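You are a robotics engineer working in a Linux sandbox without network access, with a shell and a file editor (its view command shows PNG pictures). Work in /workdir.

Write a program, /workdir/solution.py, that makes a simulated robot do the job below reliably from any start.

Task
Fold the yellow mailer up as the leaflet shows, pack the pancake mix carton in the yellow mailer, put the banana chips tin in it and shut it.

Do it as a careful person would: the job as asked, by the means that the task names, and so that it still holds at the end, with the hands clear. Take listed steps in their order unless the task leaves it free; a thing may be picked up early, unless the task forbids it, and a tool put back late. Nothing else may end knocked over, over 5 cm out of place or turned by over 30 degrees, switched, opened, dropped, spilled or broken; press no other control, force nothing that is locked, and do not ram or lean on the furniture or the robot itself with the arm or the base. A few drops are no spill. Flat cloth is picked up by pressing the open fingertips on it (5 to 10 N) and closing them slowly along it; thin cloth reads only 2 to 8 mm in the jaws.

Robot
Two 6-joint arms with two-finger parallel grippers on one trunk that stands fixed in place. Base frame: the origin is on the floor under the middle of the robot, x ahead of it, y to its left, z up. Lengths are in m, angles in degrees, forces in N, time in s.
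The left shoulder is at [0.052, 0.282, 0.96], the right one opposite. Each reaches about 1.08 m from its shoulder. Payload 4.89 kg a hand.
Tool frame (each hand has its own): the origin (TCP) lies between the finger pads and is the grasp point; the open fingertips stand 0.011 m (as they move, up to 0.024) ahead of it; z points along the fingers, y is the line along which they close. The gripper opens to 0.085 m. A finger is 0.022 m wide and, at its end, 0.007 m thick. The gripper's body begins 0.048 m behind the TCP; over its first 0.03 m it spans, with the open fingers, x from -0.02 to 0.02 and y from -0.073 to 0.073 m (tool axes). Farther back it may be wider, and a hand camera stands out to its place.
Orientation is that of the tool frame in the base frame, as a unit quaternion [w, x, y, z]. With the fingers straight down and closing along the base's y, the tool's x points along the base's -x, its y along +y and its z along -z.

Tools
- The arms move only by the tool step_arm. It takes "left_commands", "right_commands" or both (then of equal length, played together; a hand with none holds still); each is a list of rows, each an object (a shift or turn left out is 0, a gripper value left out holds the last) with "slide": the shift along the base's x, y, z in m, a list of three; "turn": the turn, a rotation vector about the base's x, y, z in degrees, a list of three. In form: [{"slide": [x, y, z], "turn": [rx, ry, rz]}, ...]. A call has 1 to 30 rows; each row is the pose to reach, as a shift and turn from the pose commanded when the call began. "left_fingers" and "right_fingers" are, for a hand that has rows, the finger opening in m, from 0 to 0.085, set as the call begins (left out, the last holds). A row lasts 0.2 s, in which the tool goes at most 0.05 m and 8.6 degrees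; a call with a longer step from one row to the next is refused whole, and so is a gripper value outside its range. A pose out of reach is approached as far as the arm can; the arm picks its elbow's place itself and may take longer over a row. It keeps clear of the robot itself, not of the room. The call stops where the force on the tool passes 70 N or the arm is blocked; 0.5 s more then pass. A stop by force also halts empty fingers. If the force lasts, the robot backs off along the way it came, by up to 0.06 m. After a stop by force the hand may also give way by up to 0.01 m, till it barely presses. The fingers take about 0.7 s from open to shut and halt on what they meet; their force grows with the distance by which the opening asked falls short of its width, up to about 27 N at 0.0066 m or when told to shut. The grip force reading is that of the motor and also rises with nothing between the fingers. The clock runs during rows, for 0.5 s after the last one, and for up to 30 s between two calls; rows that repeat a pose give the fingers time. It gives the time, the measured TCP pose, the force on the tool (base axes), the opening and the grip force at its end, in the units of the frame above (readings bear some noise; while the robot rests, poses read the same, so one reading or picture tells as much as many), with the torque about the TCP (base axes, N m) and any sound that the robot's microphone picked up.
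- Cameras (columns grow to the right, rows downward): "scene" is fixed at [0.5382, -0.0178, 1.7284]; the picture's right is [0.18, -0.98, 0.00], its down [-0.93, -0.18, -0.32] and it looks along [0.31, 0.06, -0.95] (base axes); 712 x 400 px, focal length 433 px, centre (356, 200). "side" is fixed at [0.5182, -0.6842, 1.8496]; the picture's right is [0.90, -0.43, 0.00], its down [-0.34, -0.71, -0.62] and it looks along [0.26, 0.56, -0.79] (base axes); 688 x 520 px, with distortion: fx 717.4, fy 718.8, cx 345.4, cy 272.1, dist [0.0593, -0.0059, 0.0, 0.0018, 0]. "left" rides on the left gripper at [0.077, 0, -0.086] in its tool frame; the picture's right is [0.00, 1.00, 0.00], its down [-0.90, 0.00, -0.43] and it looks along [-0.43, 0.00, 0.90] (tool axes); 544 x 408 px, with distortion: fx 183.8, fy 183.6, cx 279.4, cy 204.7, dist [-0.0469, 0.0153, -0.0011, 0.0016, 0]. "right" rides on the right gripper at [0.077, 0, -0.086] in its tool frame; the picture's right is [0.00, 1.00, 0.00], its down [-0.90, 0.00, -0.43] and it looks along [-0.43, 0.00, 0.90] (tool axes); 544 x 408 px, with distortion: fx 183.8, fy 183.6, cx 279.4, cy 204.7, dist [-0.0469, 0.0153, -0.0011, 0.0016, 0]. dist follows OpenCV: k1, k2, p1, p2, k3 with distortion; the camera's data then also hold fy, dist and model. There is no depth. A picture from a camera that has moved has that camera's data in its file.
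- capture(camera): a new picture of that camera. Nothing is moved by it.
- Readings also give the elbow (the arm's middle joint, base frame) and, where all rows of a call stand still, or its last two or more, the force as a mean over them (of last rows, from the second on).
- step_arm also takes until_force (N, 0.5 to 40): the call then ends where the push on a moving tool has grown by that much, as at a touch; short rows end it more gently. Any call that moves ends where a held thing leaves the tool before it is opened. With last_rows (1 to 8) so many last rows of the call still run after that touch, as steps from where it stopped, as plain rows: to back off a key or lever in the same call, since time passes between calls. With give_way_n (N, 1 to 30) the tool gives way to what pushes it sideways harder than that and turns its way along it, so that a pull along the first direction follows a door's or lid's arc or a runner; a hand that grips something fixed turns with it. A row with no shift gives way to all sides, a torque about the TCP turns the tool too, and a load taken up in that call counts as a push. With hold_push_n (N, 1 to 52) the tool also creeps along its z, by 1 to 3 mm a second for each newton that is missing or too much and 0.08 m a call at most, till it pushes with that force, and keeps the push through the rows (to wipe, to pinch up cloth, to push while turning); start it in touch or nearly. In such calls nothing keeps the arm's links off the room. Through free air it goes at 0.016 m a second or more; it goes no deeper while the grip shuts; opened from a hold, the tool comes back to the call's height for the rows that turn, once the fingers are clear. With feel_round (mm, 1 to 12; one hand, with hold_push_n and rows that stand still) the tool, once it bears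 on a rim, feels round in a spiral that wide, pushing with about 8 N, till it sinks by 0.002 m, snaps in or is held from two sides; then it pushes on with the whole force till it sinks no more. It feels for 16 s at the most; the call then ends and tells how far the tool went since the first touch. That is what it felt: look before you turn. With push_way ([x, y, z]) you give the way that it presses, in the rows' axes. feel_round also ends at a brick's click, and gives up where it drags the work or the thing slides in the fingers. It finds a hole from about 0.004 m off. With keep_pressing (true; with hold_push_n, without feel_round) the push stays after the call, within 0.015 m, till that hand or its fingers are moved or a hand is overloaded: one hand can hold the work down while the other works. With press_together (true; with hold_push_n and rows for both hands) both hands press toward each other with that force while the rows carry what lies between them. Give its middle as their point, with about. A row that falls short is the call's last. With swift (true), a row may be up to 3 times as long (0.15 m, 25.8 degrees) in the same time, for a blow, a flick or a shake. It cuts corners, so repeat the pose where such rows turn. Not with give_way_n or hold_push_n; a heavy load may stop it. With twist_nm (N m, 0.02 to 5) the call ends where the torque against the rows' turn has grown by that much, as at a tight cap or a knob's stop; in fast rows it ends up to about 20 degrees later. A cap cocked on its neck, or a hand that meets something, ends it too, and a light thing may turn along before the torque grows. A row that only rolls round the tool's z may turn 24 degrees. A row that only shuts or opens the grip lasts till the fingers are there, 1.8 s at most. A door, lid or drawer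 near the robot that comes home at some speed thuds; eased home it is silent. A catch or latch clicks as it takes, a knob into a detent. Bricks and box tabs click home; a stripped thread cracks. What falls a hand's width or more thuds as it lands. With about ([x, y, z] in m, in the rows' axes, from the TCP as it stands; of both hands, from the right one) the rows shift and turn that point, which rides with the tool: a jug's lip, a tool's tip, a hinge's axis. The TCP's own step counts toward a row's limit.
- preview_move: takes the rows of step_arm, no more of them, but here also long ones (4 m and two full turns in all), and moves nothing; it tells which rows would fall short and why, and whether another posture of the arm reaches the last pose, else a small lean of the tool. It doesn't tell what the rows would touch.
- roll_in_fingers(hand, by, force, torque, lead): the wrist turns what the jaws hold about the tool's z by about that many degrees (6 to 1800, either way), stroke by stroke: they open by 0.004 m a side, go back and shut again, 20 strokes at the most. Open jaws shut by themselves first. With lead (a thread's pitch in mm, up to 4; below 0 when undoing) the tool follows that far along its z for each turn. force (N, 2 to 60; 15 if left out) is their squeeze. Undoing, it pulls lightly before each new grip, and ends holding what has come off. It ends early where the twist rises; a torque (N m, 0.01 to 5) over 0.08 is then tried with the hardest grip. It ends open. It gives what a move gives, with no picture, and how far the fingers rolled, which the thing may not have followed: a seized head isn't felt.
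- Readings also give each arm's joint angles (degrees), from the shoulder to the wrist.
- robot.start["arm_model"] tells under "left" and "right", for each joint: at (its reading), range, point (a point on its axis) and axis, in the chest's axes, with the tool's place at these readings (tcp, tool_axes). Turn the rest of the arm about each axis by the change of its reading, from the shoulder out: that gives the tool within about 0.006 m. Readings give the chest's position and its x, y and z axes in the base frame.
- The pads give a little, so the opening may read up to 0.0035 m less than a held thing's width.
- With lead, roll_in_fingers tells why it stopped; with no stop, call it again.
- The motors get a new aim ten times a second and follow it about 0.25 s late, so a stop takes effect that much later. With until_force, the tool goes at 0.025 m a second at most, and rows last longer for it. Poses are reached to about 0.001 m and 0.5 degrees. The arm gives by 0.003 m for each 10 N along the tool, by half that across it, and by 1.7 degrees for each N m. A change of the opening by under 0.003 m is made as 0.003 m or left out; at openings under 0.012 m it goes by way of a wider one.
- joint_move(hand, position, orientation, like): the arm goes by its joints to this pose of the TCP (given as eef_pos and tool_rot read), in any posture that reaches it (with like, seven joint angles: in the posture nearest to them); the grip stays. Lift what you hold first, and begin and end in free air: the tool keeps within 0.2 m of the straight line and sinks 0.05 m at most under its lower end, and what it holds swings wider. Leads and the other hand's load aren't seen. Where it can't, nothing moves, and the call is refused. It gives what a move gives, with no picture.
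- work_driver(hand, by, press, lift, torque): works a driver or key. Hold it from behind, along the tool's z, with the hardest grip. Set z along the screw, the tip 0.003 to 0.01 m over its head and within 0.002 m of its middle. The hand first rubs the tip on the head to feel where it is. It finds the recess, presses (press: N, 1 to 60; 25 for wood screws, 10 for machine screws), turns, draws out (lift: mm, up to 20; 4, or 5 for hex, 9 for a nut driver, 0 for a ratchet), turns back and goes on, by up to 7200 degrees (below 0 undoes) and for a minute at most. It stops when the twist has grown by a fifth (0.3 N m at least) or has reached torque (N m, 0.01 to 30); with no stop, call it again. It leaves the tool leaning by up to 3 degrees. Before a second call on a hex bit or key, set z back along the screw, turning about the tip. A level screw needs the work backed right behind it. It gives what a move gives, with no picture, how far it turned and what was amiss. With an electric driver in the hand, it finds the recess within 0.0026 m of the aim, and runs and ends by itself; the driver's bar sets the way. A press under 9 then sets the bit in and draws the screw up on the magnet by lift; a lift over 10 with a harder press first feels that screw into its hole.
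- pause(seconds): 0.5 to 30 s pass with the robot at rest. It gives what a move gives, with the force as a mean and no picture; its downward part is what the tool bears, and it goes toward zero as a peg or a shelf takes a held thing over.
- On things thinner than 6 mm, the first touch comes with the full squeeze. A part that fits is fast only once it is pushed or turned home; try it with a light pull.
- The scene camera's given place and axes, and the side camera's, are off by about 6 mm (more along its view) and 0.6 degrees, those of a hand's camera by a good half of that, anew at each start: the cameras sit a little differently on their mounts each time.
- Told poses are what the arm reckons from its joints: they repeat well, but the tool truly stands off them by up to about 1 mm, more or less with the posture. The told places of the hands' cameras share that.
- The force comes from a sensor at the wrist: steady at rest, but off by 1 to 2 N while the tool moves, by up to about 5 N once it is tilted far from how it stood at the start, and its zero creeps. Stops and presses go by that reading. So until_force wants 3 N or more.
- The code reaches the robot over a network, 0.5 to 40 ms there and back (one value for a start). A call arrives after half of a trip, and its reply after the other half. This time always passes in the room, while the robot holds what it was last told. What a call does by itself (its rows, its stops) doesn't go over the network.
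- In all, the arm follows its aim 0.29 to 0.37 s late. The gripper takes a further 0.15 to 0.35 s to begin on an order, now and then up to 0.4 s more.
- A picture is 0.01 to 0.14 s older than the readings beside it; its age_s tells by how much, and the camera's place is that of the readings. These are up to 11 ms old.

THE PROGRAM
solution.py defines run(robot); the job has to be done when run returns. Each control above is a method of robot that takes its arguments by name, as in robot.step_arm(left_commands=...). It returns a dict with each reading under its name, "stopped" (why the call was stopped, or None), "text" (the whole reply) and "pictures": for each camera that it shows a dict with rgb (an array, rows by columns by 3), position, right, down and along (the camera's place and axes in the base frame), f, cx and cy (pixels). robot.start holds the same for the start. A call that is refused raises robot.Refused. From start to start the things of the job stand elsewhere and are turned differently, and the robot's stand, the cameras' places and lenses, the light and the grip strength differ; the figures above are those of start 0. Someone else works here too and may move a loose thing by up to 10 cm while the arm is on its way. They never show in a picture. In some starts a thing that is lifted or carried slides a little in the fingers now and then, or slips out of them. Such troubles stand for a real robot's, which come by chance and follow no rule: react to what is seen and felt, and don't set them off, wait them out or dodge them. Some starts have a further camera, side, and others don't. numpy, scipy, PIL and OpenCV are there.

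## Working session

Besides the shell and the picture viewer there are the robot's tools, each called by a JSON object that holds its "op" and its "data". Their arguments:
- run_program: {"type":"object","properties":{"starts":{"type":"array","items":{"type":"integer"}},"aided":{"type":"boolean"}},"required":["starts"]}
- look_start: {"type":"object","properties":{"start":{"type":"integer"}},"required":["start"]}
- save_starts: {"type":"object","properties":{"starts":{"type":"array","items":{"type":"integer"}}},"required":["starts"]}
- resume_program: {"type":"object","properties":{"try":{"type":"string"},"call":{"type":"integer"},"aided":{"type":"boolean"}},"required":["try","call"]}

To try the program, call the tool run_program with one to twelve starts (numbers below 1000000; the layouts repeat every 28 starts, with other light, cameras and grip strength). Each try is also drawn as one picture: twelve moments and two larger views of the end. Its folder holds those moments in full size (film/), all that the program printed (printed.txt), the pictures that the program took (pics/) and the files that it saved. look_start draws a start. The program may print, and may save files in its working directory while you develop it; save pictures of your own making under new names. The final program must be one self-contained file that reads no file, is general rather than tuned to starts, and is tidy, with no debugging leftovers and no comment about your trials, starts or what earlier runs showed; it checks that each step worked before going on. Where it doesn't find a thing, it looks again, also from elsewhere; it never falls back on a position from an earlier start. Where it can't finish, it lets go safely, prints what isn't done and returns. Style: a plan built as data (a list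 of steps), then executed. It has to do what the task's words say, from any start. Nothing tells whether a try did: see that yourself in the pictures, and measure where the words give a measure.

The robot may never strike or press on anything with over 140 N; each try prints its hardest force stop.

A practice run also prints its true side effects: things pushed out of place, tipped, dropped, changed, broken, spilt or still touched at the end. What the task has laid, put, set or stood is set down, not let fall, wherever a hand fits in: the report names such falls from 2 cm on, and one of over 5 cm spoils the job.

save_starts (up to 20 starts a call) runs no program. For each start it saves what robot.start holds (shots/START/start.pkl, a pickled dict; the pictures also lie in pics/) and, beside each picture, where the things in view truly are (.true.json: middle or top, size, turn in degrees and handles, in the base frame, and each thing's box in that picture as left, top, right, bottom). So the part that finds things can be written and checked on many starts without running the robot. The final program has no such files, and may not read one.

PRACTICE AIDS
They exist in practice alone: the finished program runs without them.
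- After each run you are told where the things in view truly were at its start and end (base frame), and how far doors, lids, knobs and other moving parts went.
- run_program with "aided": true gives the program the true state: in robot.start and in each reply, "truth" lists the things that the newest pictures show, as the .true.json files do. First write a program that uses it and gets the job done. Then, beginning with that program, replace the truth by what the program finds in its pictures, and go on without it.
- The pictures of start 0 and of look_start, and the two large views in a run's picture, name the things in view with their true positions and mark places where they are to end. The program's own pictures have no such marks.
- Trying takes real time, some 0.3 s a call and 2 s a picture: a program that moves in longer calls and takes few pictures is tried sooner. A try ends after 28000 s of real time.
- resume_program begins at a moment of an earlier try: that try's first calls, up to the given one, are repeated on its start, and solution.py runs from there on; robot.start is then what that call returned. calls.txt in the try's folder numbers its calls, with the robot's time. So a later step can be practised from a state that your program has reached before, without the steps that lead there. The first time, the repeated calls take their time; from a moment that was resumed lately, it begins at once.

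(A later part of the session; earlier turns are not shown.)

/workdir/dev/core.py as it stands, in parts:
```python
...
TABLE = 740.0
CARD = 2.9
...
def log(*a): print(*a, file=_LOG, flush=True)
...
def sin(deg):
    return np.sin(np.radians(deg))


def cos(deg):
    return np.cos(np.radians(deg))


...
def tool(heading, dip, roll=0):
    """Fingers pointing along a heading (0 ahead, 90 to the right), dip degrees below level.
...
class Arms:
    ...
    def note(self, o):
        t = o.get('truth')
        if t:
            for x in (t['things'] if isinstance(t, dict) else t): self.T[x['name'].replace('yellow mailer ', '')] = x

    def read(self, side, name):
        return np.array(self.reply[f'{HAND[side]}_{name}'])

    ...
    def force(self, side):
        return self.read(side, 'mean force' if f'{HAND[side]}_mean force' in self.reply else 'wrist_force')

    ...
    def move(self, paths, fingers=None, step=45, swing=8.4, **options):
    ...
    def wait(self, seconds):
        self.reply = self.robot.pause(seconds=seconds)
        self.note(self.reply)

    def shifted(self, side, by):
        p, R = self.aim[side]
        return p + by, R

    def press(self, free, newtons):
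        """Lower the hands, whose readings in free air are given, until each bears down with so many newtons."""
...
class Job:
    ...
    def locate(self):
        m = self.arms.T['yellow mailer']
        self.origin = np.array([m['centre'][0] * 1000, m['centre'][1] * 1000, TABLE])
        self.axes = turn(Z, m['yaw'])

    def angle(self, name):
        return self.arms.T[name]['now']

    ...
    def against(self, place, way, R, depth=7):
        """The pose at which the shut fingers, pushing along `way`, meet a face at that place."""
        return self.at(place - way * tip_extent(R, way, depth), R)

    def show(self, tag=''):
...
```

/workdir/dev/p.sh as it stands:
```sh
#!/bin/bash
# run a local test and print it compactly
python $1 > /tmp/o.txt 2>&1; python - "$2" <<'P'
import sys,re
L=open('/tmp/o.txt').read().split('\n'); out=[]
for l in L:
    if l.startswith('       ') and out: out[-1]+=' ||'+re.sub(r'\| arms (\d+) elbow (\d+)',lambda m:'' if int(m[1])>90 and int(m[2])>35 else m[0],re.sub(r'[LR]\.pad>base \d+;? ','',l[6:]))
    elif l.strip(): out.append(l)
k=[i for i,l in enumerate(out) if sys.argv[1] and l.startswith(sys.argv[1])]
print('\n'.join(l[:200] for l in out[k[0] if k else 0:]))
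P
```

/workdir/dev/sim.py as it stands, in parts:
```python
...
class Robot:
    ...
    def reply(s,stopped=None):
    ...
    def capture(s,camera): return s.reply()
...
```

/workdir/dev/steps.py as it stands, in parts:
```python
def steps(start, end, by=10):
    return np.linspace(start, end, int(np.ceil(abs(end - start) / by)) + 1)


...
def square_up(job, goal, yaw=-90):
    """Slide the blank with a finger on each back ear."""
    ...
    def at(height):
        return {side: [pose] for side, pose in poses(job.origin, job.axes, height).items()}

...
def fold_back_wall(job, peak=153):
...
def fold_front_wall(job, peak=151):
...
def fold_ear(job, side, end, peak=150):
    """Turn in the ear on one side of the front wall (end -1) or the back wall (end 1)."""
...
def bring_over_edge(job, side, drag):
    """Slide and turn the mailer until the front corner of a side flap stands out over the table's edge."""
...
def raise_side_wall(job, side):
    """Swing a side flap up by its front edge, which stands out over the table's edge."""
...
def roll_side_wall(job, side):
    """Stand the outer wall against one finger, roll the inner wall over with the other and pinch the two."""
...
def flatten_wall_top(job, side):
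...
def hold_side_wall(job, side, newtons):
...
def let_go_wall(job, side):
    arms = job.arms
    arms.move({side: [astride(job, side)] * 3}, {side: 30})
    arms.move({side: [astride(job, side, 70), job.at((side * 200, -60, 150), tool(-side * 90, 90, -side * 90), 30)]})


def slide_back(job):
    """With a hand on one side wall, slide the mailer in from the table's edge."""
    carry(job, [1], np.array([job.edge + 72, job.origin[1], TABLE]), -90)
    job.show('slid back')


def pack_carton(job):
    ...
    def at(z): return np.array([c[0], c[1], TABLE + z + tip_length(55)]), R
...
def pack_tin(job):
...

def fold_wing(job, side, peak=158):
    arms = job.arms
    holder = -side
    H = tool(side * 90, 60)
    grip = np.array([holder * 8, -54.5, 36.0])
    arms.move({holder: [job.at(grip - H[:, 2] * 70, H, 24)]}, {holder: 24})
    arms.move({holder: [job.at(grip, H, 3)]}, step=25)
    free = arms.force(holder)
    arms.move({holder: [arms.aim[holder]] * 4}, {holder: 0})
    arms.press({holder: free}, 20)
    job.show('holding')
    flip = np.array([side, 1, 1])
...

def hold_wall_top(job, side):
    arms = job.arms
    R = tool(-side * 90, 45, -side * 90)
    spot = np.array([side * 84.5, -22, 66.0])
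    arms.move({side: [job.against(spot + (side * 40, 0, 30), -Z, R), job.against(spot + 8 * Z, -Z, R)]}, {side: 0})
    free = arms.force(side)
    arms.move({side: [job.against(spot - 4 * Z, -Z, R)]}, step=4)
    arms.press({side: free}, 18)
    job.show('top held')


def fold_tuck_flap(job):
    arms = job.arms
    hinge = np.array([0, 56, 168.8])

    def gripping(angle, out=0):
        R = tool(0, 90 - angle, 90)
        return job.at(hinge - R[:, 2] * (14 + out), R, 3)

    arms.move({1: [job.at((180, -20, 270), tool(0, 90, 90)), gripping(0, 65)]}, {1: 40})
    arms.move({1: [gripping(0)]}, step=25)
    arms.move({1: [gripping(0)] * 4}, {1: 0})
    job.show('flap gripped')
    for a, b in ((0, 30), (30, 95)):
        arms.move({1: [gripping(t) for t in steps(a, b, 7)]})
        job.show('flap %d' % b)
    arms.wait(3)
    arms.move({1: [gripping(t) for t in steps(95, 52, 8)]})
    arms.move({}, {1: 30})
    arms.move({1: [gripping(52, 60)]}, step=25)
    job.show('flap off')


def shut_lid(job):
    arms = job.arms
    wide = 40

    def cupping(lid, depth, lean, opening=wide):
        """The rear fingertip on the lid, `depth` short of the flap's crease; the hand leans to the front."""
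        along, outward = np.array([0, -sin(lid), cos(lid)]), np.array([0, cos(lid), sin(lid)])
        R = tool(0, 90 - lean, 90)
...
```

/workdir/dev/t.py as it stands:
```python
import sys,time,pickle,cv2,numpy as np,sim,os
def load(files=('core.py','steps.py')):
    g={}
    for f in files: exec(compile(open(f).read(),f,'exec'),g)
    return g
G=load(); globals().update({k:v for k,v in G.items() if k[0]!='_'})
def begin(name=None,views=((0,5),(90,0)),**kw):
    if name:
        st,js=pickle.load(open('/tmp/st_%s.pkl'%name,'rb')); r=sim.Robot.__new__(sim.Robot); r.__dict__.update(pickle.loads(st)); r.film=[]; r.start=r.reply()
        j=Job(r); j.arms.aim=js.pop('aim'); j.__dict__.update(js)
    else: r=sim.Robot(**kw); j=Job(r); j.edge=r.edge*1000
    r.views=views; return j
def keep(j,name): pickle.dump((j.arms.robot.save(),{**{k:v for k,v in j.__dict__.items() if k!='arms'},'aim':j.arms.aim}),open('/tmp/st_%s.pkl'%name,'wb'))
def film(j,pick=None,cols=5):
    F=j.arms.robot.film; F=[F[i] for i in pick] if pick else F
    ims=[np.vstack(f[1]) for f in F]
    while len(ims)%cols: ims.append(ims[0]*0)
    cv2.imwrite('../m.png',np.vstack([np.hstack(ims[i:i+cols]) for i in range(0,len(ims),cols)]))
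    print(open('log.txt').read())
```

View /workdir/m.png

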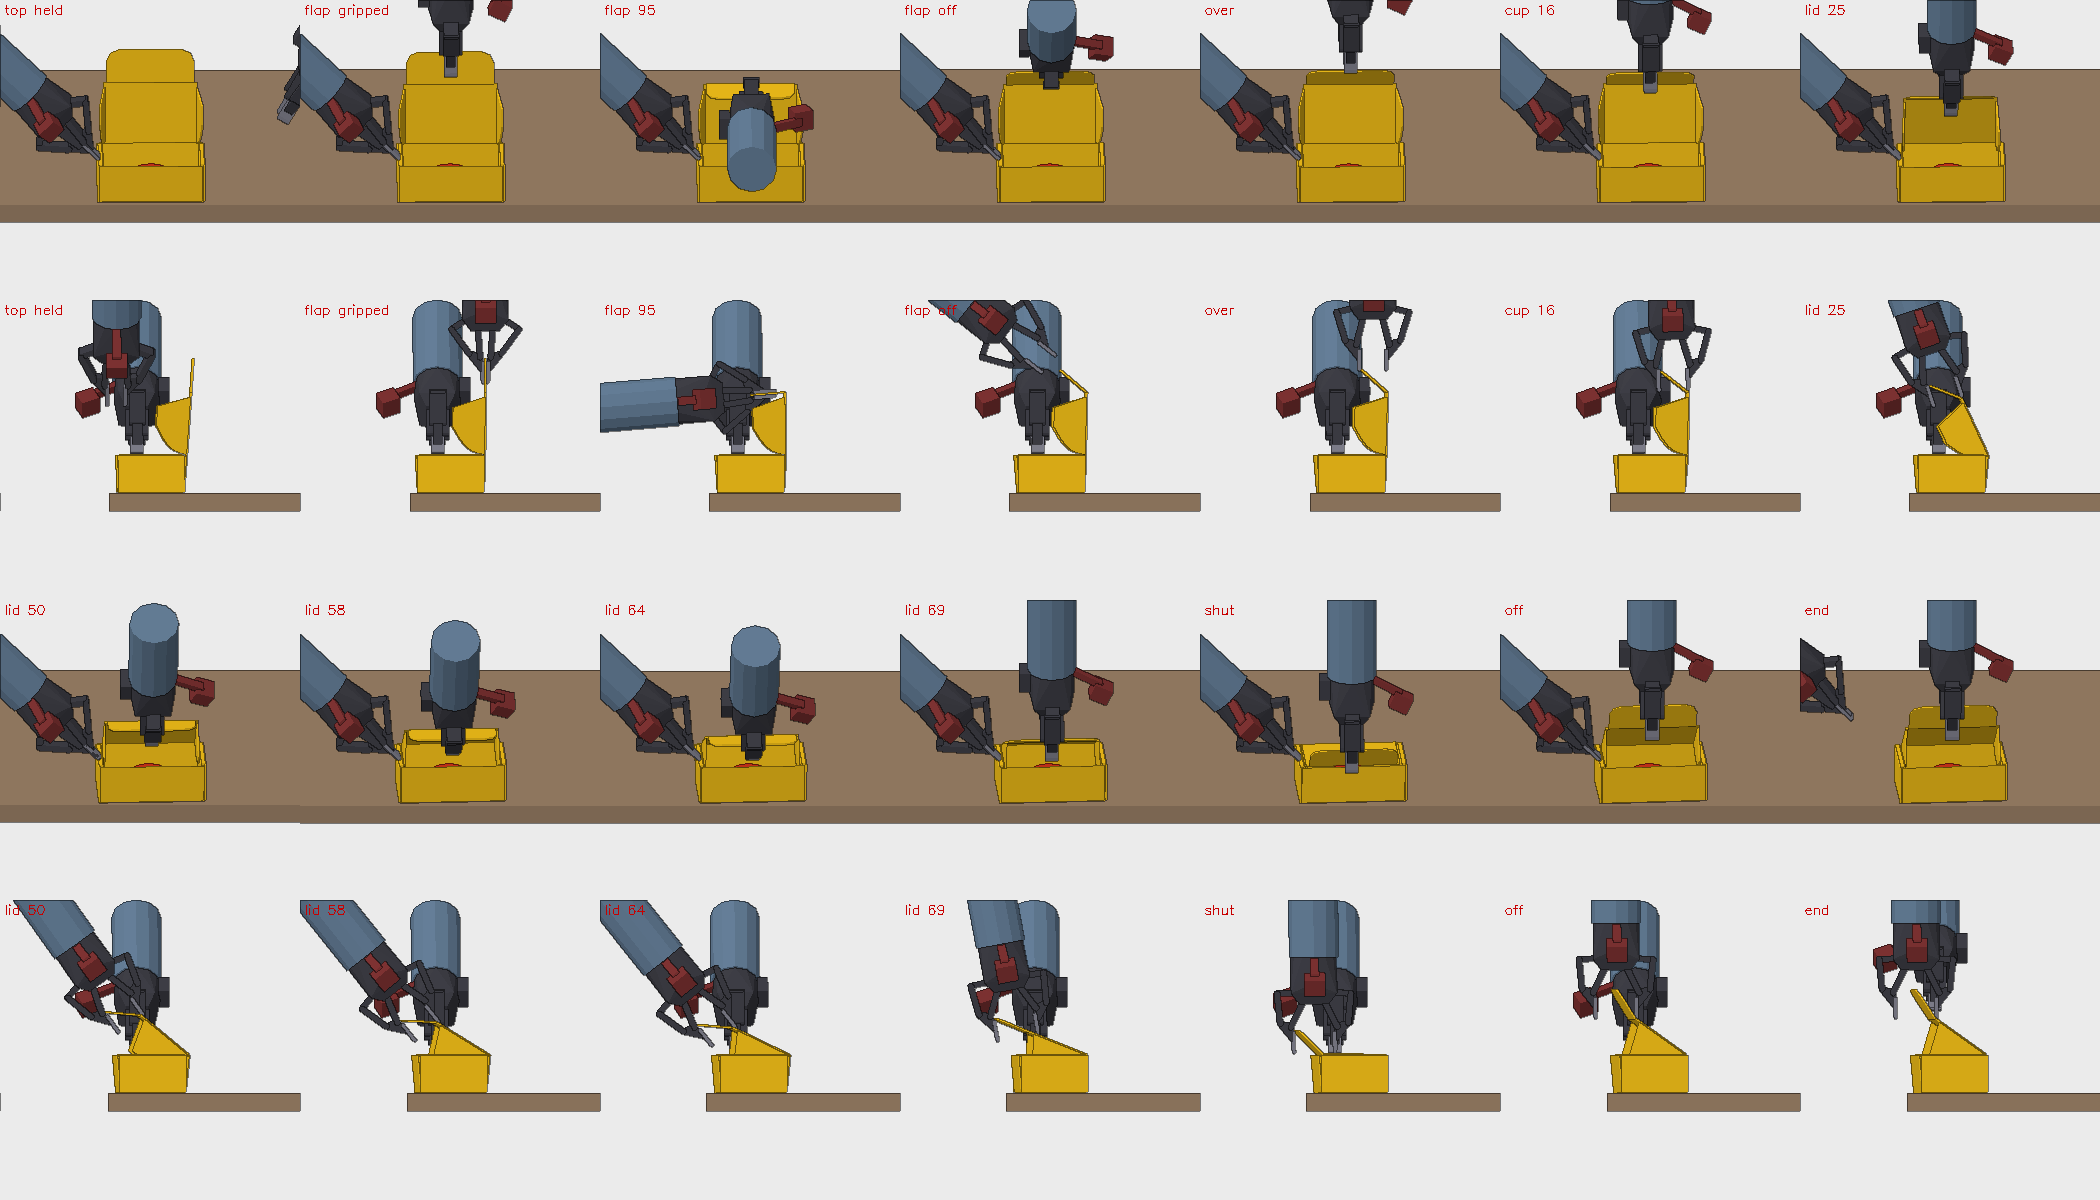

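```bash
cd /workdir/dev; python - <<'E'
s=open('steps.py').read()
a=s.index('def hold_wall_top')
s=s[:a]+'''def hold_wall_top(job, side):
    arms = job.arms
    R = tool(-side * 90, 40, -side * 90)
    spot = np.array([side * 84.7, -12, 66.0])
    arms.move({side: [job.against(spot + (side * 40, 0, 30), -Z, R), job.against(spot + 8 * Z, -Z, R)]}, {side: 0})
    free = arms.force(side)
    arms.move({side: [job.against(spot - 5 * Z, -Z, R)]}, step=4)
    arms.press({side: free}, 22)
    job.show('top held')


def fold_tuck_flap(job):
    arms = job.arms
    hinge = np.array([0, 56, 168.8])

    def gripping(angle, out=0, aside=0):
        R = tool(0, 90 - angle, 90)
        return job.at(hinge + aside * X - R[:, 2] * (14 + out), R, 3)

    arms.move({1: [job.at((190, -10, 185), tool(0, 90, 90)), gripping(0, 4, 130)]}, {1: 50})
    arms.move({1: [gripping(0, 4), gripping(0)]}, step=30)
    arms.move({1: [gripping(0)] * 4}, {1: 0})
    job.show('flap gripped')
    for a, b in ((0, 30), (30, 95)):
        arms.move({1: [gripping(t) for t in steps(a, b, 7)]})
        job.show('flap %d' % b)
    arms.wait(3)
    arms.move({1: [gripping(t) for t in steps(95, 52, 8)]})
    arms.move({}, {1: 30})
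    arms.move({1: [gripping(52, 60)]}, step=25)
    job.show('flap off')


def shut_lid(job):
    arms = job.arms
    wide, hinge = 36, np.array([-20, 54.5, 64.5])

    def frame(angle):
        return np.array([0, -sin(angle), cos(angle)]), np.array([0, cos(angle), sin(angle)])

    def touching(lid, inset, lean, by=(0, 0, 0)):
        """The rear fingertip on the lid, `inset` short of the flap's crease; the hand leans to the front."""
        along, outward = frame(lid)
        tip = hinge + (104.3 - inset) * along + outward * CARD / 2
        return job.at(tip - frame(lean)[1] * wide / 2 + by, tool(0, 90 - lean, 90), wide)

    def inset(lid, flap, lean):
        """How far from the crease the rear tip lies when the front tip holds the flap at that angle."""
        outward = frame(lid + flap)[1]
        gap = CARD / 2 * (frame(lid)[1] @ outward - 1) - wide * frame(lean)[1] @ outward
        return gap / (frame(lid)[0] @ outward)

    def cupping(lid):
        lean = max(0, lid - 35)
        return touching(lid, inset(lid, np.interp(lid, (0, 40), (104, 113)), lean), lean)

    arms.move({1: [touching(0, 0, 0, (0, -30, 60)), touching(0, 0, 0, (0, 14, 45))]}, {1: wide})
    job.show('over')
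    arms.move({1: [touching(0, 6, 0, 14 * Y), cupping(0)]}, step=6)
    job.show('cup')
    for a, b in ((0, 25), (25, 50), (50, 58), (58, 66)):
        arms.move({1: [cupping(t) for t in steps(a, b, 4)]}, step=8)
        job.show('lid %d' % b)
    deep = inset(66, 113, 31)
    arms.move({1: [touching(t, deep, np.interp(t, (66, 72), (31, -14))) for t in steps(66, 72, 1)]})
    job.show('lid 72')
    arms.move({1: [touching(t, deep, -14) for t in steps(72, 94, 4)]}, step=5)
    job.show('shut')
    arms.wait(8)
    arms.move({1: [arms.shifted(1, 60 * Z)]}, step=10)
    job.show('off')
    arms.move({-1: [arms.shifted(-1, 12 * Z), arms.shifted(-1, job.axes @ (-80, 0, 80))]}, step=20)
    arms.wait(3)
    job.show('end')
'''
open('steps.py','w').write(s)
E
cat > t6.py <<'E'
from t import *
j=begin('wings',views=((90,0),))
j.locate(); hold_wall_top(j,-1); fold_tuck_flap(j); keep(j,'flap'); j.locate(); shut_lid(j)
film(j,pick=[4,5,6,7,8,9,10,11,12,14],cols=5)
E
./p.sh t6.py
```

```text
top held | fw=87 lid=1 llw=82 | 0,0 -90  L-1,-2,20 R0,0,0 || L.pad>lwt 22  
flap gripped | fw=86 bw=88 | 0,-1 -90  L0,-1,19 R1,0,0 || L.pad>lwt 22; R.pad>tf 54 | arms 188 elbow 31 
flap 30 | bw=86 lid=5 tf=28 llw=81 | 0,-1 -90  L0,-2,20 R0,-1,-1 || R.pad>tf 63; L.pad>lwt 22 | arms 165 elbow 32 
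flap 95 | bw=87 lid=4 tf=94 | 0,-1 -90  L0,-2,21 R-1,-1,-3 || R.pad>tf 63; L.pad>lwt 23  
flap off | bw=88 lid=1 tf=51 llw=80 | 0,-1 -89  L0,-2,20 R0,0,0 || R.pad>tf 61; L.pad>lwt 24  
over | fw=85 bw=87 tf=50 | 0,0 -89  L0,-2,20 R0,0,0 || L.pad>lwt 21 | arms 186 elbow 23 
cup | bw=88 lid=6 tf=98 | 0,0 -89  L0,0,20 R2,-1,4 || L.pad>lwt 23; R.pad>tf 5 | arms 154 elbow 24 
lid 25 | bw=90 lid=21 tf=104 rlw=86 llw=87 | 0,0 -89  L0,-1,19 R3,0,8 || R.pad>tf 5; L.pad>lwt 25; R.pad>lid 14  
lid 50 | lid=48 tf=107 rlw=88 llw=89 | 0,0 -89  L0,1,19 R4,-3,5 || R.pad>lid 8; R.pad>tf 5; L.pad>lwt 21  
lid 58 | lid=56 | -1,1 -89  L-1,1,20 R-1,-3,5 || R.pad>lid 6; R.pad>tf 5; L.pad>lwt 22  
lid 66 | lid=65 llw=88 | -1,1 -89  L-1,1,20 R-3,-4,4 || R.pad>lid 5; R.pad>tf 4; L.pad>lwt 22  
lid 72 | lid=70 tf=99 | -1,0 -89  L-1,-1,21 R-3,0,4 || R.pad>lid 9; R.pad>tf 5; L.pad>lwt 22  
shut | lid=92 tf=87 | -1,0 -89  L-1,-2,18 R0,-1,6 || R.pad>lid 8; L.pad>lwt 23  
off | lid=78 tf=97 rlw=89 | -1,-1 -88  L1,-2,20 R0,0,0 || R.pad>lid 8; L.pad>lwt 23  
end | lid=76 rlw=88 | -1,-1 -88  L0,0,0 R0,0,0 || L.pad>lwt 15  
```

View /workdir/m.png

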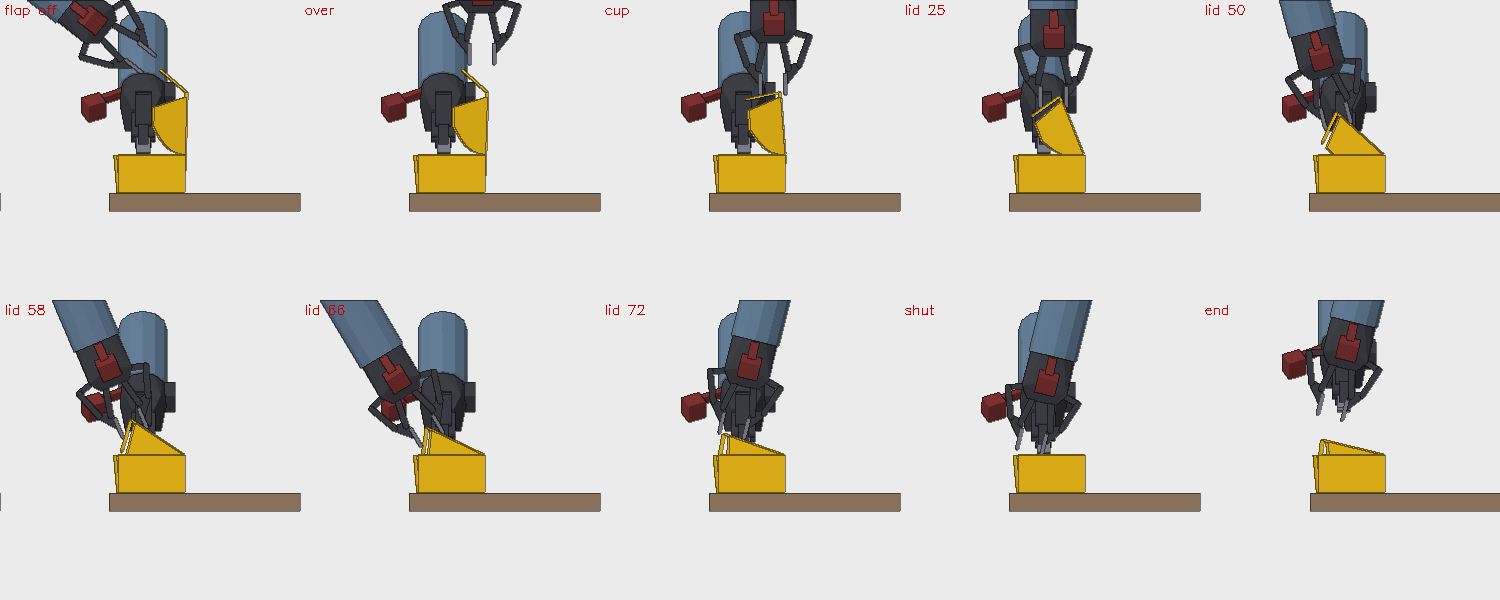

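```bash
cd /workdir/dev; sed -i 's/def fold_wing(job, side, peak=158)/def fold_wing(job, side, peak=164)/' steps.py; cat > main.py <<'E'


def run(robot):
    j = Job(robot); j.edge = 655; a = j.arms
    n = [0]
    step = robot.step_arm
    def mark(t):
        j.locate(); log('=====', t, 'time', a.reply['time_s'])
    for _ in range(2):
        square_up(j, np.array([705, 20, 740.])); j.locate()
    fold_back_wall(j); mark('back')
    fold_front_wall(j); mark('front')
    fold_ear(j, 1, -1); fold_ear(j, 1, 1); mark('ears')
    bring_over_edge(j, 1, True); raise_side_wall(j, 1); mark('raised')
    roll_side_wall(j, 1); flatten_wall_top(j, 1); mark('rolled')
    hold_side_wall(j, 1, 12)
    a.move({-1: [a.shifted(-1, 30 * Z), j.at((-190, -10, 110), tool(90, 41, 90))]}); mark('held')
    fold_ear(j, -1, -1); fold_ear(j, -1, 1); mark('ears2')
    bring_over_edge(j, -1, False); raise_side_wall(j, -1); mark('raised2')
    roll_side_wall(j, -1); flatten_wall_top(j, -1); mark('rolled2')
    a.move({-1: [j.at((-200, -60, 150), tool(90, 90, 90))]}); slide_back(j); let_go_wall(j, 1); mark('box')
    a.note(robot.capture(camera='scene'))
    pack_carton(j); mark('carton'); a.note(robot.capture(camera='scene'))
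    pack_tin(j); mark('tin'); a.note(robot.capture(camera='scene'))
    fold_wing(j, 1); mark('wing'); fold_wing(j, -1); mark('wing2')
    hold_wall_top(j, -1); fold_tuck_flap(j); mark('flap')
    shut_lid(j); mark('shut')
E
cat core.py steps.py main.py > ../solution.py; cd ..; python -c "import ast;ast.parse(open('solution.py').read())"
```

```text
(no output)
```

{"op": "run_program", "data": {"starts": [20], "aided": true}}

```text
start 20: the program ran to its end; ended at 448 s after 201 calls; force stops 0; side effects: none; picture: runs/016_start20/film.png
truly, at the start (base frame, m): yellow mailer middle [0.753, -0.071, 0.741], turned -88.0 degrees; pancake mix carton middle [0.81, 0.355, 0.75], turned 113.0 degrees; yellow mailer inside top [0.757, -0.071, 0.743], turned -88.0 degrees; banana chips tin middle [0.873, -0.283, 0.749], turned -109.0 degrees; yellow mailer right inner wall middle [0.759, -0.26, 0.741], turned to 0.0 degrees (shut 90.0, open 0.0); yellow mailer right front ear middle [0.672, -0.182, 0.741], turned to -0.0 degrees (shut 90.0, open 0.0); yellow mailer right wall top middle [0.758, -0.226, 0.741], turned to 0.0 degrees (shut 90.0, open 0.0); yellow mailer right outer wall middle [0.757, -0.191, 0.741], turned to -0.0 degrees (shut 90.0, open 0.0); yellow mailer front wall middle [0.668, -0.074, 0.741], turned to -0.0 degrees (shut 90.0, open 0.0); yellow mailer right back ear middle [0.841, -0.177, 0.741], turned to 0.0 degrees (shut 90.0, open 0.0); yellow mailer left inner wall middle [0.747, 0.118, 0.741], turned to 0.0 degrees (shut 90.0, open 0.0); yellow mailer left front ear middle [0.666, 0.035, 0.741], turned to -0.0 degrees (shut 90.0, open 0.0); yellow mailer left wall top middle [0.748, 0.084, 0.741], turned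 to 0.0 degrees (shut 90.0, open 0.0); yellow mailer left outer wall middle [0.749, 0.049, 0.741], turned to -0.0 degrees (shut 90.0, open 0.0); yellow mailer back wall middle [0.839, -0.068, 0.741], turned to -0.0 degrees (shut 90.0, open 0.0); yellow mailer right lid wing middle [0.926, -0.166, 0.741], turned to 0.0 degrees (shut 90.0, open 0.0)
truly, at the end (base frame, m): yellow mailer middle [0.744, 0.004, 0.741], turned -89.0 degrees; pancake mix carton middle [0.74, 0.005, 0.753], turned 91.0 degrees; yellow mailer inside top [0.748, 0.004, 0.743], turned -89.0 degrees; banana chips tin middle [0.735, 0.007, 0.772], turned -108.0 degrees; yellow mailer tuck flap middle [0.683, 0.002, 0.864], turned to 37.6 degrees (shut 90.0, open 0.0); yellow mailer lid middle [0.754, 0.004, 0.835], turned to 53.5 degrees (shut 90.0, open 0.0); yellow mailer left lid wing middle [0.739, 0.079, 0.816], turned to 93.9 degrees (shut 90.0, open 0.0); yellow mailer left wall top middle [0.742, 0.089, 0.805], turned to 87.3 degrees (shut 90.0, open 0.0); yellow mailer right lid wing middle [0.742, -0.074, 0.816], turned to 89.0 degrees (shut 90.0, open 0.0); yellow mailer front wall middle [0.69, 0.003, 0.773], turned to 90.5 degrees (shut 90.0, open 0.0); yellow mailer left inner wall middle [0.742, 0.085, 0.774], turned to 92.0 degrees (shut 90.0, open 0.0); yellow mailer left front ear middle [0.712, 0.088, 0.771], turned to 89.5 degrees (shut 90.0, open 0.0); yellow mailer left outer wall middle [0.742, 0.092, 0.773], turned to 89.6 degrees (shut 90.0, open 0.0); yellow mailer right wall top middle [0.746, -0.081, 0.805], turned to 84.1 degrees (shut 90.0, open 0.0); yellow mailer back wall middle [0.797, 0.005, 0.773], turned to 91.2 degrees (shut 90.0, open 0.0); yellow mailer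 left back ear middle [0.771, 0.09, 0.771], turned to 89.5 degrees (shut 90.0, open 0.0)
truly, parts that move: yellow mailer right inner wall turns from 90 (shut) to 0 (open) degrees: 0 at the start, 0 to 109.7 on the way, 95.2 at the end; yellow mailer right front ear turns from 90 (shut) to 0 (open) degrees: -0 at the start, -68.2 to 150.8 on the way, 89.5 at the end; yellow mailer right wall top turns from 90 (shut) to 0 (open) degrees: 0 at the start, -0.1 to 91.2 on the way, 84.1 at the end; yellow mailer right outer wall turns from 90 (shut) to 0 (open) degrees: -0 at the start, -0 to 90.4 on the way, 89.6 at the end; yellow mailer front wall turns from 90 (shut) to 0 (open) degrees: -0 at the start, -3 to 158 on the way, 90.5 at the end; yellow mailer right back ear turns from 90 (shut) to 0 (open) degrees: 0 at the start, -49.3 to 149.1 on the way, 89.5 at the end; yellow mailer left inner wall turns from 90 (shut) to 0 (open) degrees: 0 at the start, 0 to 109.6 on the way, 92 at the end; yellow mailer left front ear turns from 90 (shut) to 0 (open) degrees: -0 at the start, -68.2 to 150 on the way, 89.5 at the end
```

```bash
cd /workdir; cut -c1-130 runs/016_start20/log.txt | sed -n '/===== front/,$p' | grep -v -E '^(ear at|ear 90|side 30|open|risen|roll 45|lock [1-3])'
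```

```text
===== front time 93.4
ear peak | rfe=151 fw=87 | 0,0 -88  L0,-4,24 R1,-1,1
ear off | rfe=87 fw=86 | 0,0 -88  L0,-3,24 R0,-1,2
ear peak | rbe=149 bw=84 | 0,0 -88  L0,-2,23 R1,-2,2
ear off | rbe=86 | 0,0 -88  L1,-2,23 R0,-1,1
===== ears time 127.2
carried 1 | bw=83 | 0,0 -96  L-2,-11,23 R3,3,11
side 70 | row=66 | 1,3 -95  L-2,-3,22 R-1,2,0
side 92 | rfe=89 row=89 | 1,3 -95  L-1,-3,22 R0,2,0
side off | riw=1 rfe=87 rwt=1 row=47 | 1,3 -95  L-2,-3,21 R-1,2,1
===== raised time 149.9
roll 90 | rwt=78 | 0,0 -95  L-2,-4,22 R0,-2,3
upright | riw=28 rwt=87 | 0,0 -95  L-2,-4,22 R0,1,2
w 13 | riw=92 rfe=89 rwt=78 row=89 rbe=89 bw=84 | 0,0 -95  L-2,-3,22 R-4,-1,4
lock 4 | riw=110 rwt=69 | 0,0 -95  L-2,-3,21 R0,-3,9
lock 5 | riw=102 rwt=78 | 0,0 -95  L-2,-3,21 R0,-2,9
  SOUND ['heard: click, click']
lock 6 | riw=101 rwt=80 | 0,0 -95  L-2,-2,21 R-1,-3,10
locked | riw=100 fw=88 bw=88 | 0,0 -95  L-2,-3,22 R0,0,0
flattened | riw=95 rwt=84 | 0,0 -95  L-2,-2,21 R0,-5,18
up |  | 0,0 -95  L-2,-3,22 R0,0,0
===== rolled time 180.2
holding w=9.6 | riw=96 rwt=85 | 0,0 -95  L-2,-2,21 R3,0,12
===== held time 189.1
ear peak | lfe=150 | 0,0 -95  L-1,2,-1 R0,0,9
ear off | lfe=86 | 0,0 -95  L0,1,-1 R0,-2,9
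ear peak | lbe=151 | 0,0 -95  L-1,0,0 R0,0,11
ear off |  | 0,0 -95  L0,1,-1 R0,-1,9
===== ears2 time 222.3
carried -1 | lbe=87 | 0,0 -83  L0,1,-1 R0,-4,10
side 70 | lfe=87 low=64 | -1,2 -83 tilt1 L-1,-1,0 R0,0,9
side 92 | lfe=89 low=88 | -1,2 -83  L-1,0,1 R0,1,8
side off | liw=1 lfe=86 lwt=1 | -1,2 -83  L0,0,1 R0,2,8
===== raised2 time 240.4
roll 90 | liw=12 lwt=77 | 0,-1 -83  L0,2,2 R0,0,9
upright | liw=16 lwt=99 | 0,-1 -83  L-1,1,3 R-1,0,8
w 13 | liw=92 lfe=89 lwt=78 low=89 lbe=89 | -2,0 -83  L3,-2,7 R-5,2,9
lock 4 | liw=110 lwt=69 | -1,0 -83  L-1,0,8 R-4,2,9
lock 5 | liw=106 lwt=74 | -1,0 -83  L-2,-1,8 R-3,0,8
  SOUND ['heard: click, click']
lock 6 | liw=101 lwt=80 | -1,0 -83  L-1,-1,9 R-3,0,8
locked | liw=100 | 0,-1 -83  L0,0,1 R-1,1,8
flattened | liw=92 lwt=88 | 0,-1 -83  L-1,-5,18 R-1,1,7
up |  | 0,-1 -83  L0,0,0 R-1,2,6
===== rolled2 time 271.6
slid back | fw=89 bw=89 | -1,-1 -90  L0,0,1 R-2,-2,7
===== box time 277.7
grip 54.800000000000004 4.9
over | riw=95 rwt=84 | 0,0 -90  L-1,0,0 R0,0,0
in |  | 0,3 -90  L1,-1,2 R-1,0,0
released | lwt=87 | 0,4 -90  L0,-1,1 R-1,0,0
out |  | 0,4 -90  L0,0,0 R-1,0,0
[ 0.  4. 13.] 90.0
===== carton time 296.2
grip 53.6 17.3
in | lid=-1 | 0,0 -90  L0,0,0 R-1,0,0
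out |  | 0,0 -90  L0,0,0 R0,0,0
[-1. -7. 32.]
===== tin time 315.4
holding | fw=90 | 0,-1 -90  L0,-4,17 R0,0,0
wing 30 | fw=91 bw=91 rlw=16 | 0,-1 -90 tilt1 L-1,-4,17 R1,1,1
wing 90 | rlw=88 | 0,-1 -90 tilt1 L-1,-3,16 R1,0,1
wing 172 | fw=90 rlw=163 lid=-4 | -1,0 -90  L-1,-2,16 R0,-1,1
wing off | bw=89 rlw=97 | -1,0 -90  L-2,-2,16 R-1,-1,2
let go | lid=-1 | -1,0 -90  L0,0,0 R-1,-1,1
===== wing time 349.1
holding |  | 3,-1 -90  L-1,0,0 R0,-5,19
wing 30 | fw=91 bw=91 llw=15 | 3,-1 -90 tilt1 L-2,3,0 R1,-5,18
wing 90 | llw=86 | 3,-1 -90 tilt1 L-2,1,-2 R0,-4,19
wing 172 | fw=90 llw=159 lid=-4 | 4,0 -90  L-2,-1,1 R0,-3,18
wing off | bw=89 | 4,0 -90  L0,1,-2 R1,-3,18
let go | rlw=81 llw=94 lid=-1 | 4,0 -90  L0,1,-2 R0,-1,0
===== wing2 time 384.8
top held |  | 8,1 -90  L0,0,0 R-1,-2,1
flap gripped | bw=90 lid=0 | 8,1 -90  L-1,1,-1 R0,0,1
flap 30 | bw=91 lid=10 tf=18 | 8,23 -90 tilt1 L-1,1,-1 R0,0,1
flap 95 | lid=12 tf=80 | 7,31 -90 tilt1 L-2,1,-2 R-1,4,1
flap off | lid=1 tf=42 | 8,27 -90  L-1,1,-1 R-2,2,0
===== flap time 415.4
over |  | 0,0 -90  L0,0,-1 R0,0,0
cup | lid=17 tf=45 | 1,-8 -89 tilt1 L0,0,-1 R-1,2,2
lid 25 | rlw=88 lid=39 tf=44 | 0,-12 -89  L0,0,-1 R0,-2,5
lid 50 | lid=65 | 0,-12 -89  L0,0,-2 R-1,1,3
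lid 58 | rlw=89 lid=74 | 0,-13 -89  L0,0,-2 R-1,1,2
lid 66 | lid=83 | 0,-13 -89  L0,0,-1 R0,1,3
lid 72 | lid=70 | 0,-13 -89  L0,1,0 R-1,0,0
shut | lid=86 tf=38 | 0,-13 -89  L0,1,-1 R0,4,11
off | lid=54 | 0,-13 -89  L0,1,0 R0,0,-1
end |  | 0,-13 -89  L0,1,-1 R0,0,-1
===== shut time 448.2
```

View /workdir/runs/016_start20/film.png

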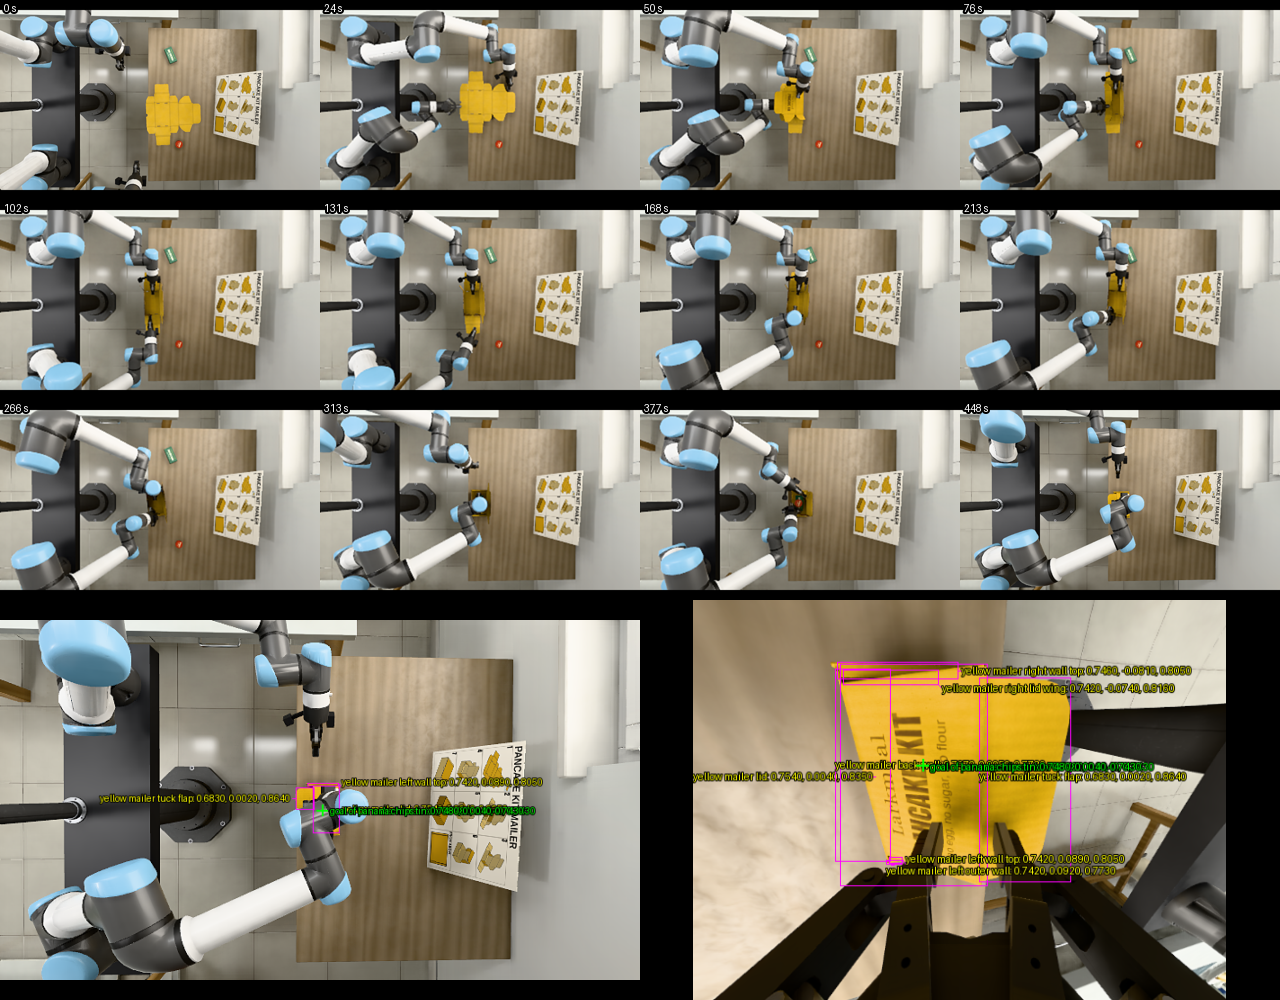

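```bash
cd /workdir/dev; python - <<'E'
s=open('steps.py').read()
s=s.replace('''    R = tool(-side * 90, 40, -side * 90)
    spot = np.array([side * 84.7, -12, 66.0])
    arms.move({side: [job.against(spot + (side * 40, 0, 30), -Z, R), job.against(spot + 8 * Z, -Z, R)]}, {side: 0})
''','''    R = tool(-side * 90, 6, 180)
    spot = np.array([side * 81, -49, 66.0])
    arms.move({side: [job.against(spot + (side * 120, 0, 70), -Z, tool(-side * 90, 45, -side * 90)),
                      job.against(spot + (side * 50, 0, 30), -Z, R), job.against(spot + 8 * Z, -Z, R)]}, {side: 0})
''')
s=s.replace("def fold_wing(job, side, peak=164)","def fold_wing(job, side, peak=162)")
open('steps.py','w').write(s)
E
./p.sh t6.py; grep -n "" ../runs/016_start20/calls.txt | sed -n '170,182p' | cut -c1-120
```

```text
top held | fw=87 lwt=91 llw=82 | 0,0 -90  L1,-8,24 R0,0,0 || L.pad>lwt 26  
flap gripped | fw=86 bw=88 lid=1 llw=81 | 0,0 -90  L0,0,21 R1,0,0 || L.pad>lwt 26; R.pad>tf 56 | arms 262 elbow 31 
flap 30 | bw=86 lid=6 tf=28 | -1,0 -89  L0,-5,22 R2,-2,1 || R.pad>tf 62; L.pad>lwt 25 | arms 232 elbow 32 
flap 95 | bw=87 lid=5 tf=93 | -1,2 -89  L1,-1,20 R2,-1,0 || R.pad>tf 58; L.pad>lwt 25  
flap off | fw=85 lid=1 tf=50 llw=80 | -2,3 -88  L0,3,20 R0,0,0 || R.pad>tf 63; L.pad>lwt 25  
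over | bw=86 tf=49 | 0,1 -87  L0,3,20 R0,0,0 || L.pad>lwt 23 | arms 242 elbow 20 
cup | bw=89 lid=6 tf=97 | -4,5 -84  L1,-4,21 R2,-1,4 || L.pad>lwt 23; R.pad>tf 5 | arms 227 elbow 21 
lid 25 | bw=91 lid=19 tf=103 rwt=93 riw=87 rlw=85 llw=87 | -3,2 -86  L-1,-1,19 R9,9,15 || R.pad>tf 5; L.pad>lwt 23; R.pad>lid 15 | arms 203 elbow 35 
lid 50 | bw=90 lid=46 tf=110 rwt=90 riw=90 rlw=88 llw=89 | -1,-1 -88  L0,-5,21 R5,-4,7 || R.pad>lid 26; R.pad>tf 5; L.pad>lwt 26  
lid 58 | lid=55 tf=111 | -1,-1 -88  L0,-5,21 R4,-3,5 || R.pad>lid 6; R.pad>tf 5; L.pad>lwt 22  
lid 66 | lid=63 tf=110 llw=88 | -2,0 -87  L-1,2,21 R-4,-1,3 || R.pad>lid 5; R.pad>tf 5; L.pad>lwt 22  
lid 72 | lid=70 tf=99 | -1,0 -87  L-1,2,20 R-4,2,4 || R.pad>lid 10; R.pad>tf 5; L.pad>lwt 22  
shut | lid=92 tf=87 | -1,0 -87  L2,-5,22 R3,-1,6 || R.pad>lid 8; L.pad>lwt 24  
off | lid=77 tf=97 rlw=89 llw=89 | -1,0 -87  L2,-6,22 R0,0,0 || R.pad>lid 8; L.pad>lwt 24  
end | lid=75 rlw=88 lwt=90 llw=88 | -1,0 -87  L0,0,0 R0,0,0 || L.pad>lwt 14  
170:170 376.7 s pause
171:171 380.6 s step_arm
172:172 382.7 s step_arm
173:173 384.8 s step_arm
174:174 386.3 s step_arm
175:175 387.8 s step_arm
176:176 389.0 s step_arm
177:177 390.3 s step_arm
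178:178 391.6 s step_arm
179:179 392.8 s step_arm
180:180 394.1 s step_arm
181:181 396.9 s step_arm
182:182 398.7 s step_arm
```

```bash
cd /workdir/dev; python - <<'E'
s=open('steps.py').read()
s=s.replace("H = tool(side * 90, 60)","H = tool(side * 90, 78)")
a=s.index('def fold_tuck_flap'); h,t=s[:a],s[a:]
t=t.replace("{1:","{-1:").replace("arms.shifted(1, 60","arms.shifted(-1, 60").replace("tool(0, 90 - angle, 90)","tool(0, 90 - angle, -90)").replace("tool(0, 90 - lean, 90)","tool(0, 90 - lean, -90)")
t=t.replace("job.at((190, -10, 185), tool(0, 90, 90)), gripping(0, 4, 130)","job.at((-190, -10, 185), tool(0, 90, -90)), gripping(0, 4, -160)")
t=t.replace("np.array([0, 56, 168.8])","np.array([25, 56, 168.8])").replace("np.array([-20, 54.5, 64.5])","np.array([42, 54.5, 64.5])")
t=t.replace("arms.move({-1: [arms.shifted(-1, 12 * Z), arms.shifted(-1, job.axes @ (-80, 0, 80))]}, step=20)","arms.move({1: [arms.shifted(1, 12 * Z), arms.shifted(1, job.axes @ (80, 0, 80))]}, step=20)")
s=h+t
s=s.replace("np.array([job.edge + 72, job.origin[1], TABLE])","np.array([job.edge + 66, 40, TABLE])")
open('steps.py','w').write(s)
E
cat > t6.py <<'E'
from t import *
j=begin('rolled2',views=((90,0),)); a=j.arms
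flatten_wall_top(j,-1); a.move({-1:[j.at((-200,-60,150),tool(90,90,90))]}); slide_back(j); let_go_wall(j,1); j.locate(); keep(j,'box')
pack_carton(j); pack_tin(j); keep(j,'packed')
j.locate(); fold_wing(j,1); j.locate(); fold_wing(j,-1); j.locate(); keep(j,'wings')
j.locate(); hold_wall_top(j,1); fold_tuck_flap(j); keep(j,'flap'); j.locate(); shut_lid(j)
print(open('log.txt').read())
E
./p.sh t6.py holding | grep -v -E '^wing [39]0'
```

```text
holding | fw=90 | 0,-1 -90  L0,-1,19 R0,0,0 || L.pad>fw 56  
wing 170 | bw=85 lid=-2 rlw=146 | -2,0 -89  L-3,-1,10 R2,-2,3 || L.pad>fw 91; R.pad>rlw 4 | arms 65 elbow 95 
wing off | lid=1 rlw=85 | -2,0 -90  L-1,2,4 R0,0,0 || L.pad>fw 73; R.pad>rlw 3 | arms 65 elbow 84 
let go | fw=88 lid=0 rlw=84 | -1,0 -90  L0,0,0 R0,0,0 || L.pad>fw 27  
holding | fw=90 rlw=82 | 0,-1 -90  L0,0,0 R2,-1,23 || R.pad>fw 58  
wing 170 | bw=85 lid=-2 llw=146 | 2,0 -90  L-2,-2,4 R2,0,11 || R.pad>fw 67; L.pad>llw 4 | arms 66 elbow 100 
wing off | lid=0 llw=85 | 1,-1 -90  L0,0,0 R1,-1,5 || R.pad>fw 61; L.pad>llw 3 | arms 66 elbow 84 
let go | fw=88 llw=84 | 1,-1 -90  L0,0,0 R0,0,0 || R.pad>fw 27  
top held | fw=86 rwt=91 rlw=80 llw=82 | 0,0 -90  L0,0,0 R-1,-8,24 || R.pad>rwt 25  
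flap gripped | fw=85 bw=88 lid=1 | 0,0 -90  L-1,0,0 R0,-1,20 || R.pad>rwt 26; L.pad>tf 58  
flap 30 | bw=86 lid=6 tf=28 | 0,0 -90  L-2,-1,0 R0,1,22 || L.pad>tf 63; R.pad>rwt 25  
flap 95 | bw=87 lid=5 tf=93 llw=81 | 1,1 -91  L0,-1,0 R0,1,19 || L.pad>tf 62; R.pad>rwt 25  
flap off | lid=1 tf=50 | 2,3 -92  L0,0,0 R0,2,20 || L.pad>tf 62; R.pad>rwt 25  
over | bw=86 tf=49 | 0,1 -92  L0,0,0 R0,3,19 || R.pad>rwt 24 | arms 225 elbow 34 
cup | bw=88 lid=5 tf=98 | 3,5 -95  L4,-1,4 R2,7,21 || R.pad>rwt 23; L.pad>tf 5 | arms 213 elbow 35 
lid 25 | bw=91 lid=19 tf=100 rlw=87 lwt=94 liw=87 llw=84 | 5,6 -96  L-10,13,27 R-3,-11,19 || L.pad>tf 4; R.pad>rwt 24; L.pad>lid 21  
lid 50 | bw=90 lid=48 tf=107 rlw=89 lwt=90 liw=90 llw=88 | 4,4 -95  L-4,-3,5 R1,-4,21 || L.pad>lid 24; L.pad>tf 6; R.pad>rwt 24  
lid 58 | lid=57 tf=106 | 5,5 -96  L3,-2,3 R2,4,19 || L.pad>lid 4; L.pad>tf 5; R.pad>rwt 21  
lid 66 | lid=65 rlw=88 | 5,6 -96  L4,-3,3 R1,3,20 || L.pad>lid 4; L.pad>tf 5; R.pad>rwt 22  
lid 72 | lid=71 tf=99 | 5,6 -96  L4,1,3 R3,2,20 || L.pad>lid 8; L.pad>tf 4; R.pad>rwt 25  
shut | lid=92 tf=87 | 5,6 -96  L6,1,7 R3,4,19 || L.pad>lid 7; R.pad>rwt 22  
off | lid=78 tf=97 rlw=89 llw=89 | 8,9 -99  L0,0,0 R1,3,19 || L.pad>lid 7; R.pad>rwt 25  
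end | lid=76 rwt=90 rlw=88 llw=88 | 8,9 -99  L0,0,0 R0,0,0 || R.pad>rwt 14  
```

```bash
cd /workdir/dev; grep -E ' 31[3-7]\.' ../runs/016_start20/calls.txt; cat > main.py <<'E'


def run(robot):
    j = Job(robot); j.edge = 655; a = j.arms
    def mark(t):
        j.locate(); log('=====', t, 'time', a.reply['time_s'])
    a.note(robot.capture(camera='scene')); a.wait(0.5); j.locate()
    fold_wing(j, 1); mark('wing'); fold_wing(j, -1); mark('wing2')
    hold_wall_top(j, 1); fold_tuck_flap(j); mark('flap')
    shut_lid(j); mark('shut')
    a.move({-1: [a.shifted(-1, j.axes @ (-200, -50, 50))]}); a.wait(10); j.show('later'); robot.capture(camera='side')
E
cat core.py steps.py main.py > ../solution.py
```

```text
146 315.4 s step_arm
147 315.4 s capture
148 316.9 s step_arm
```

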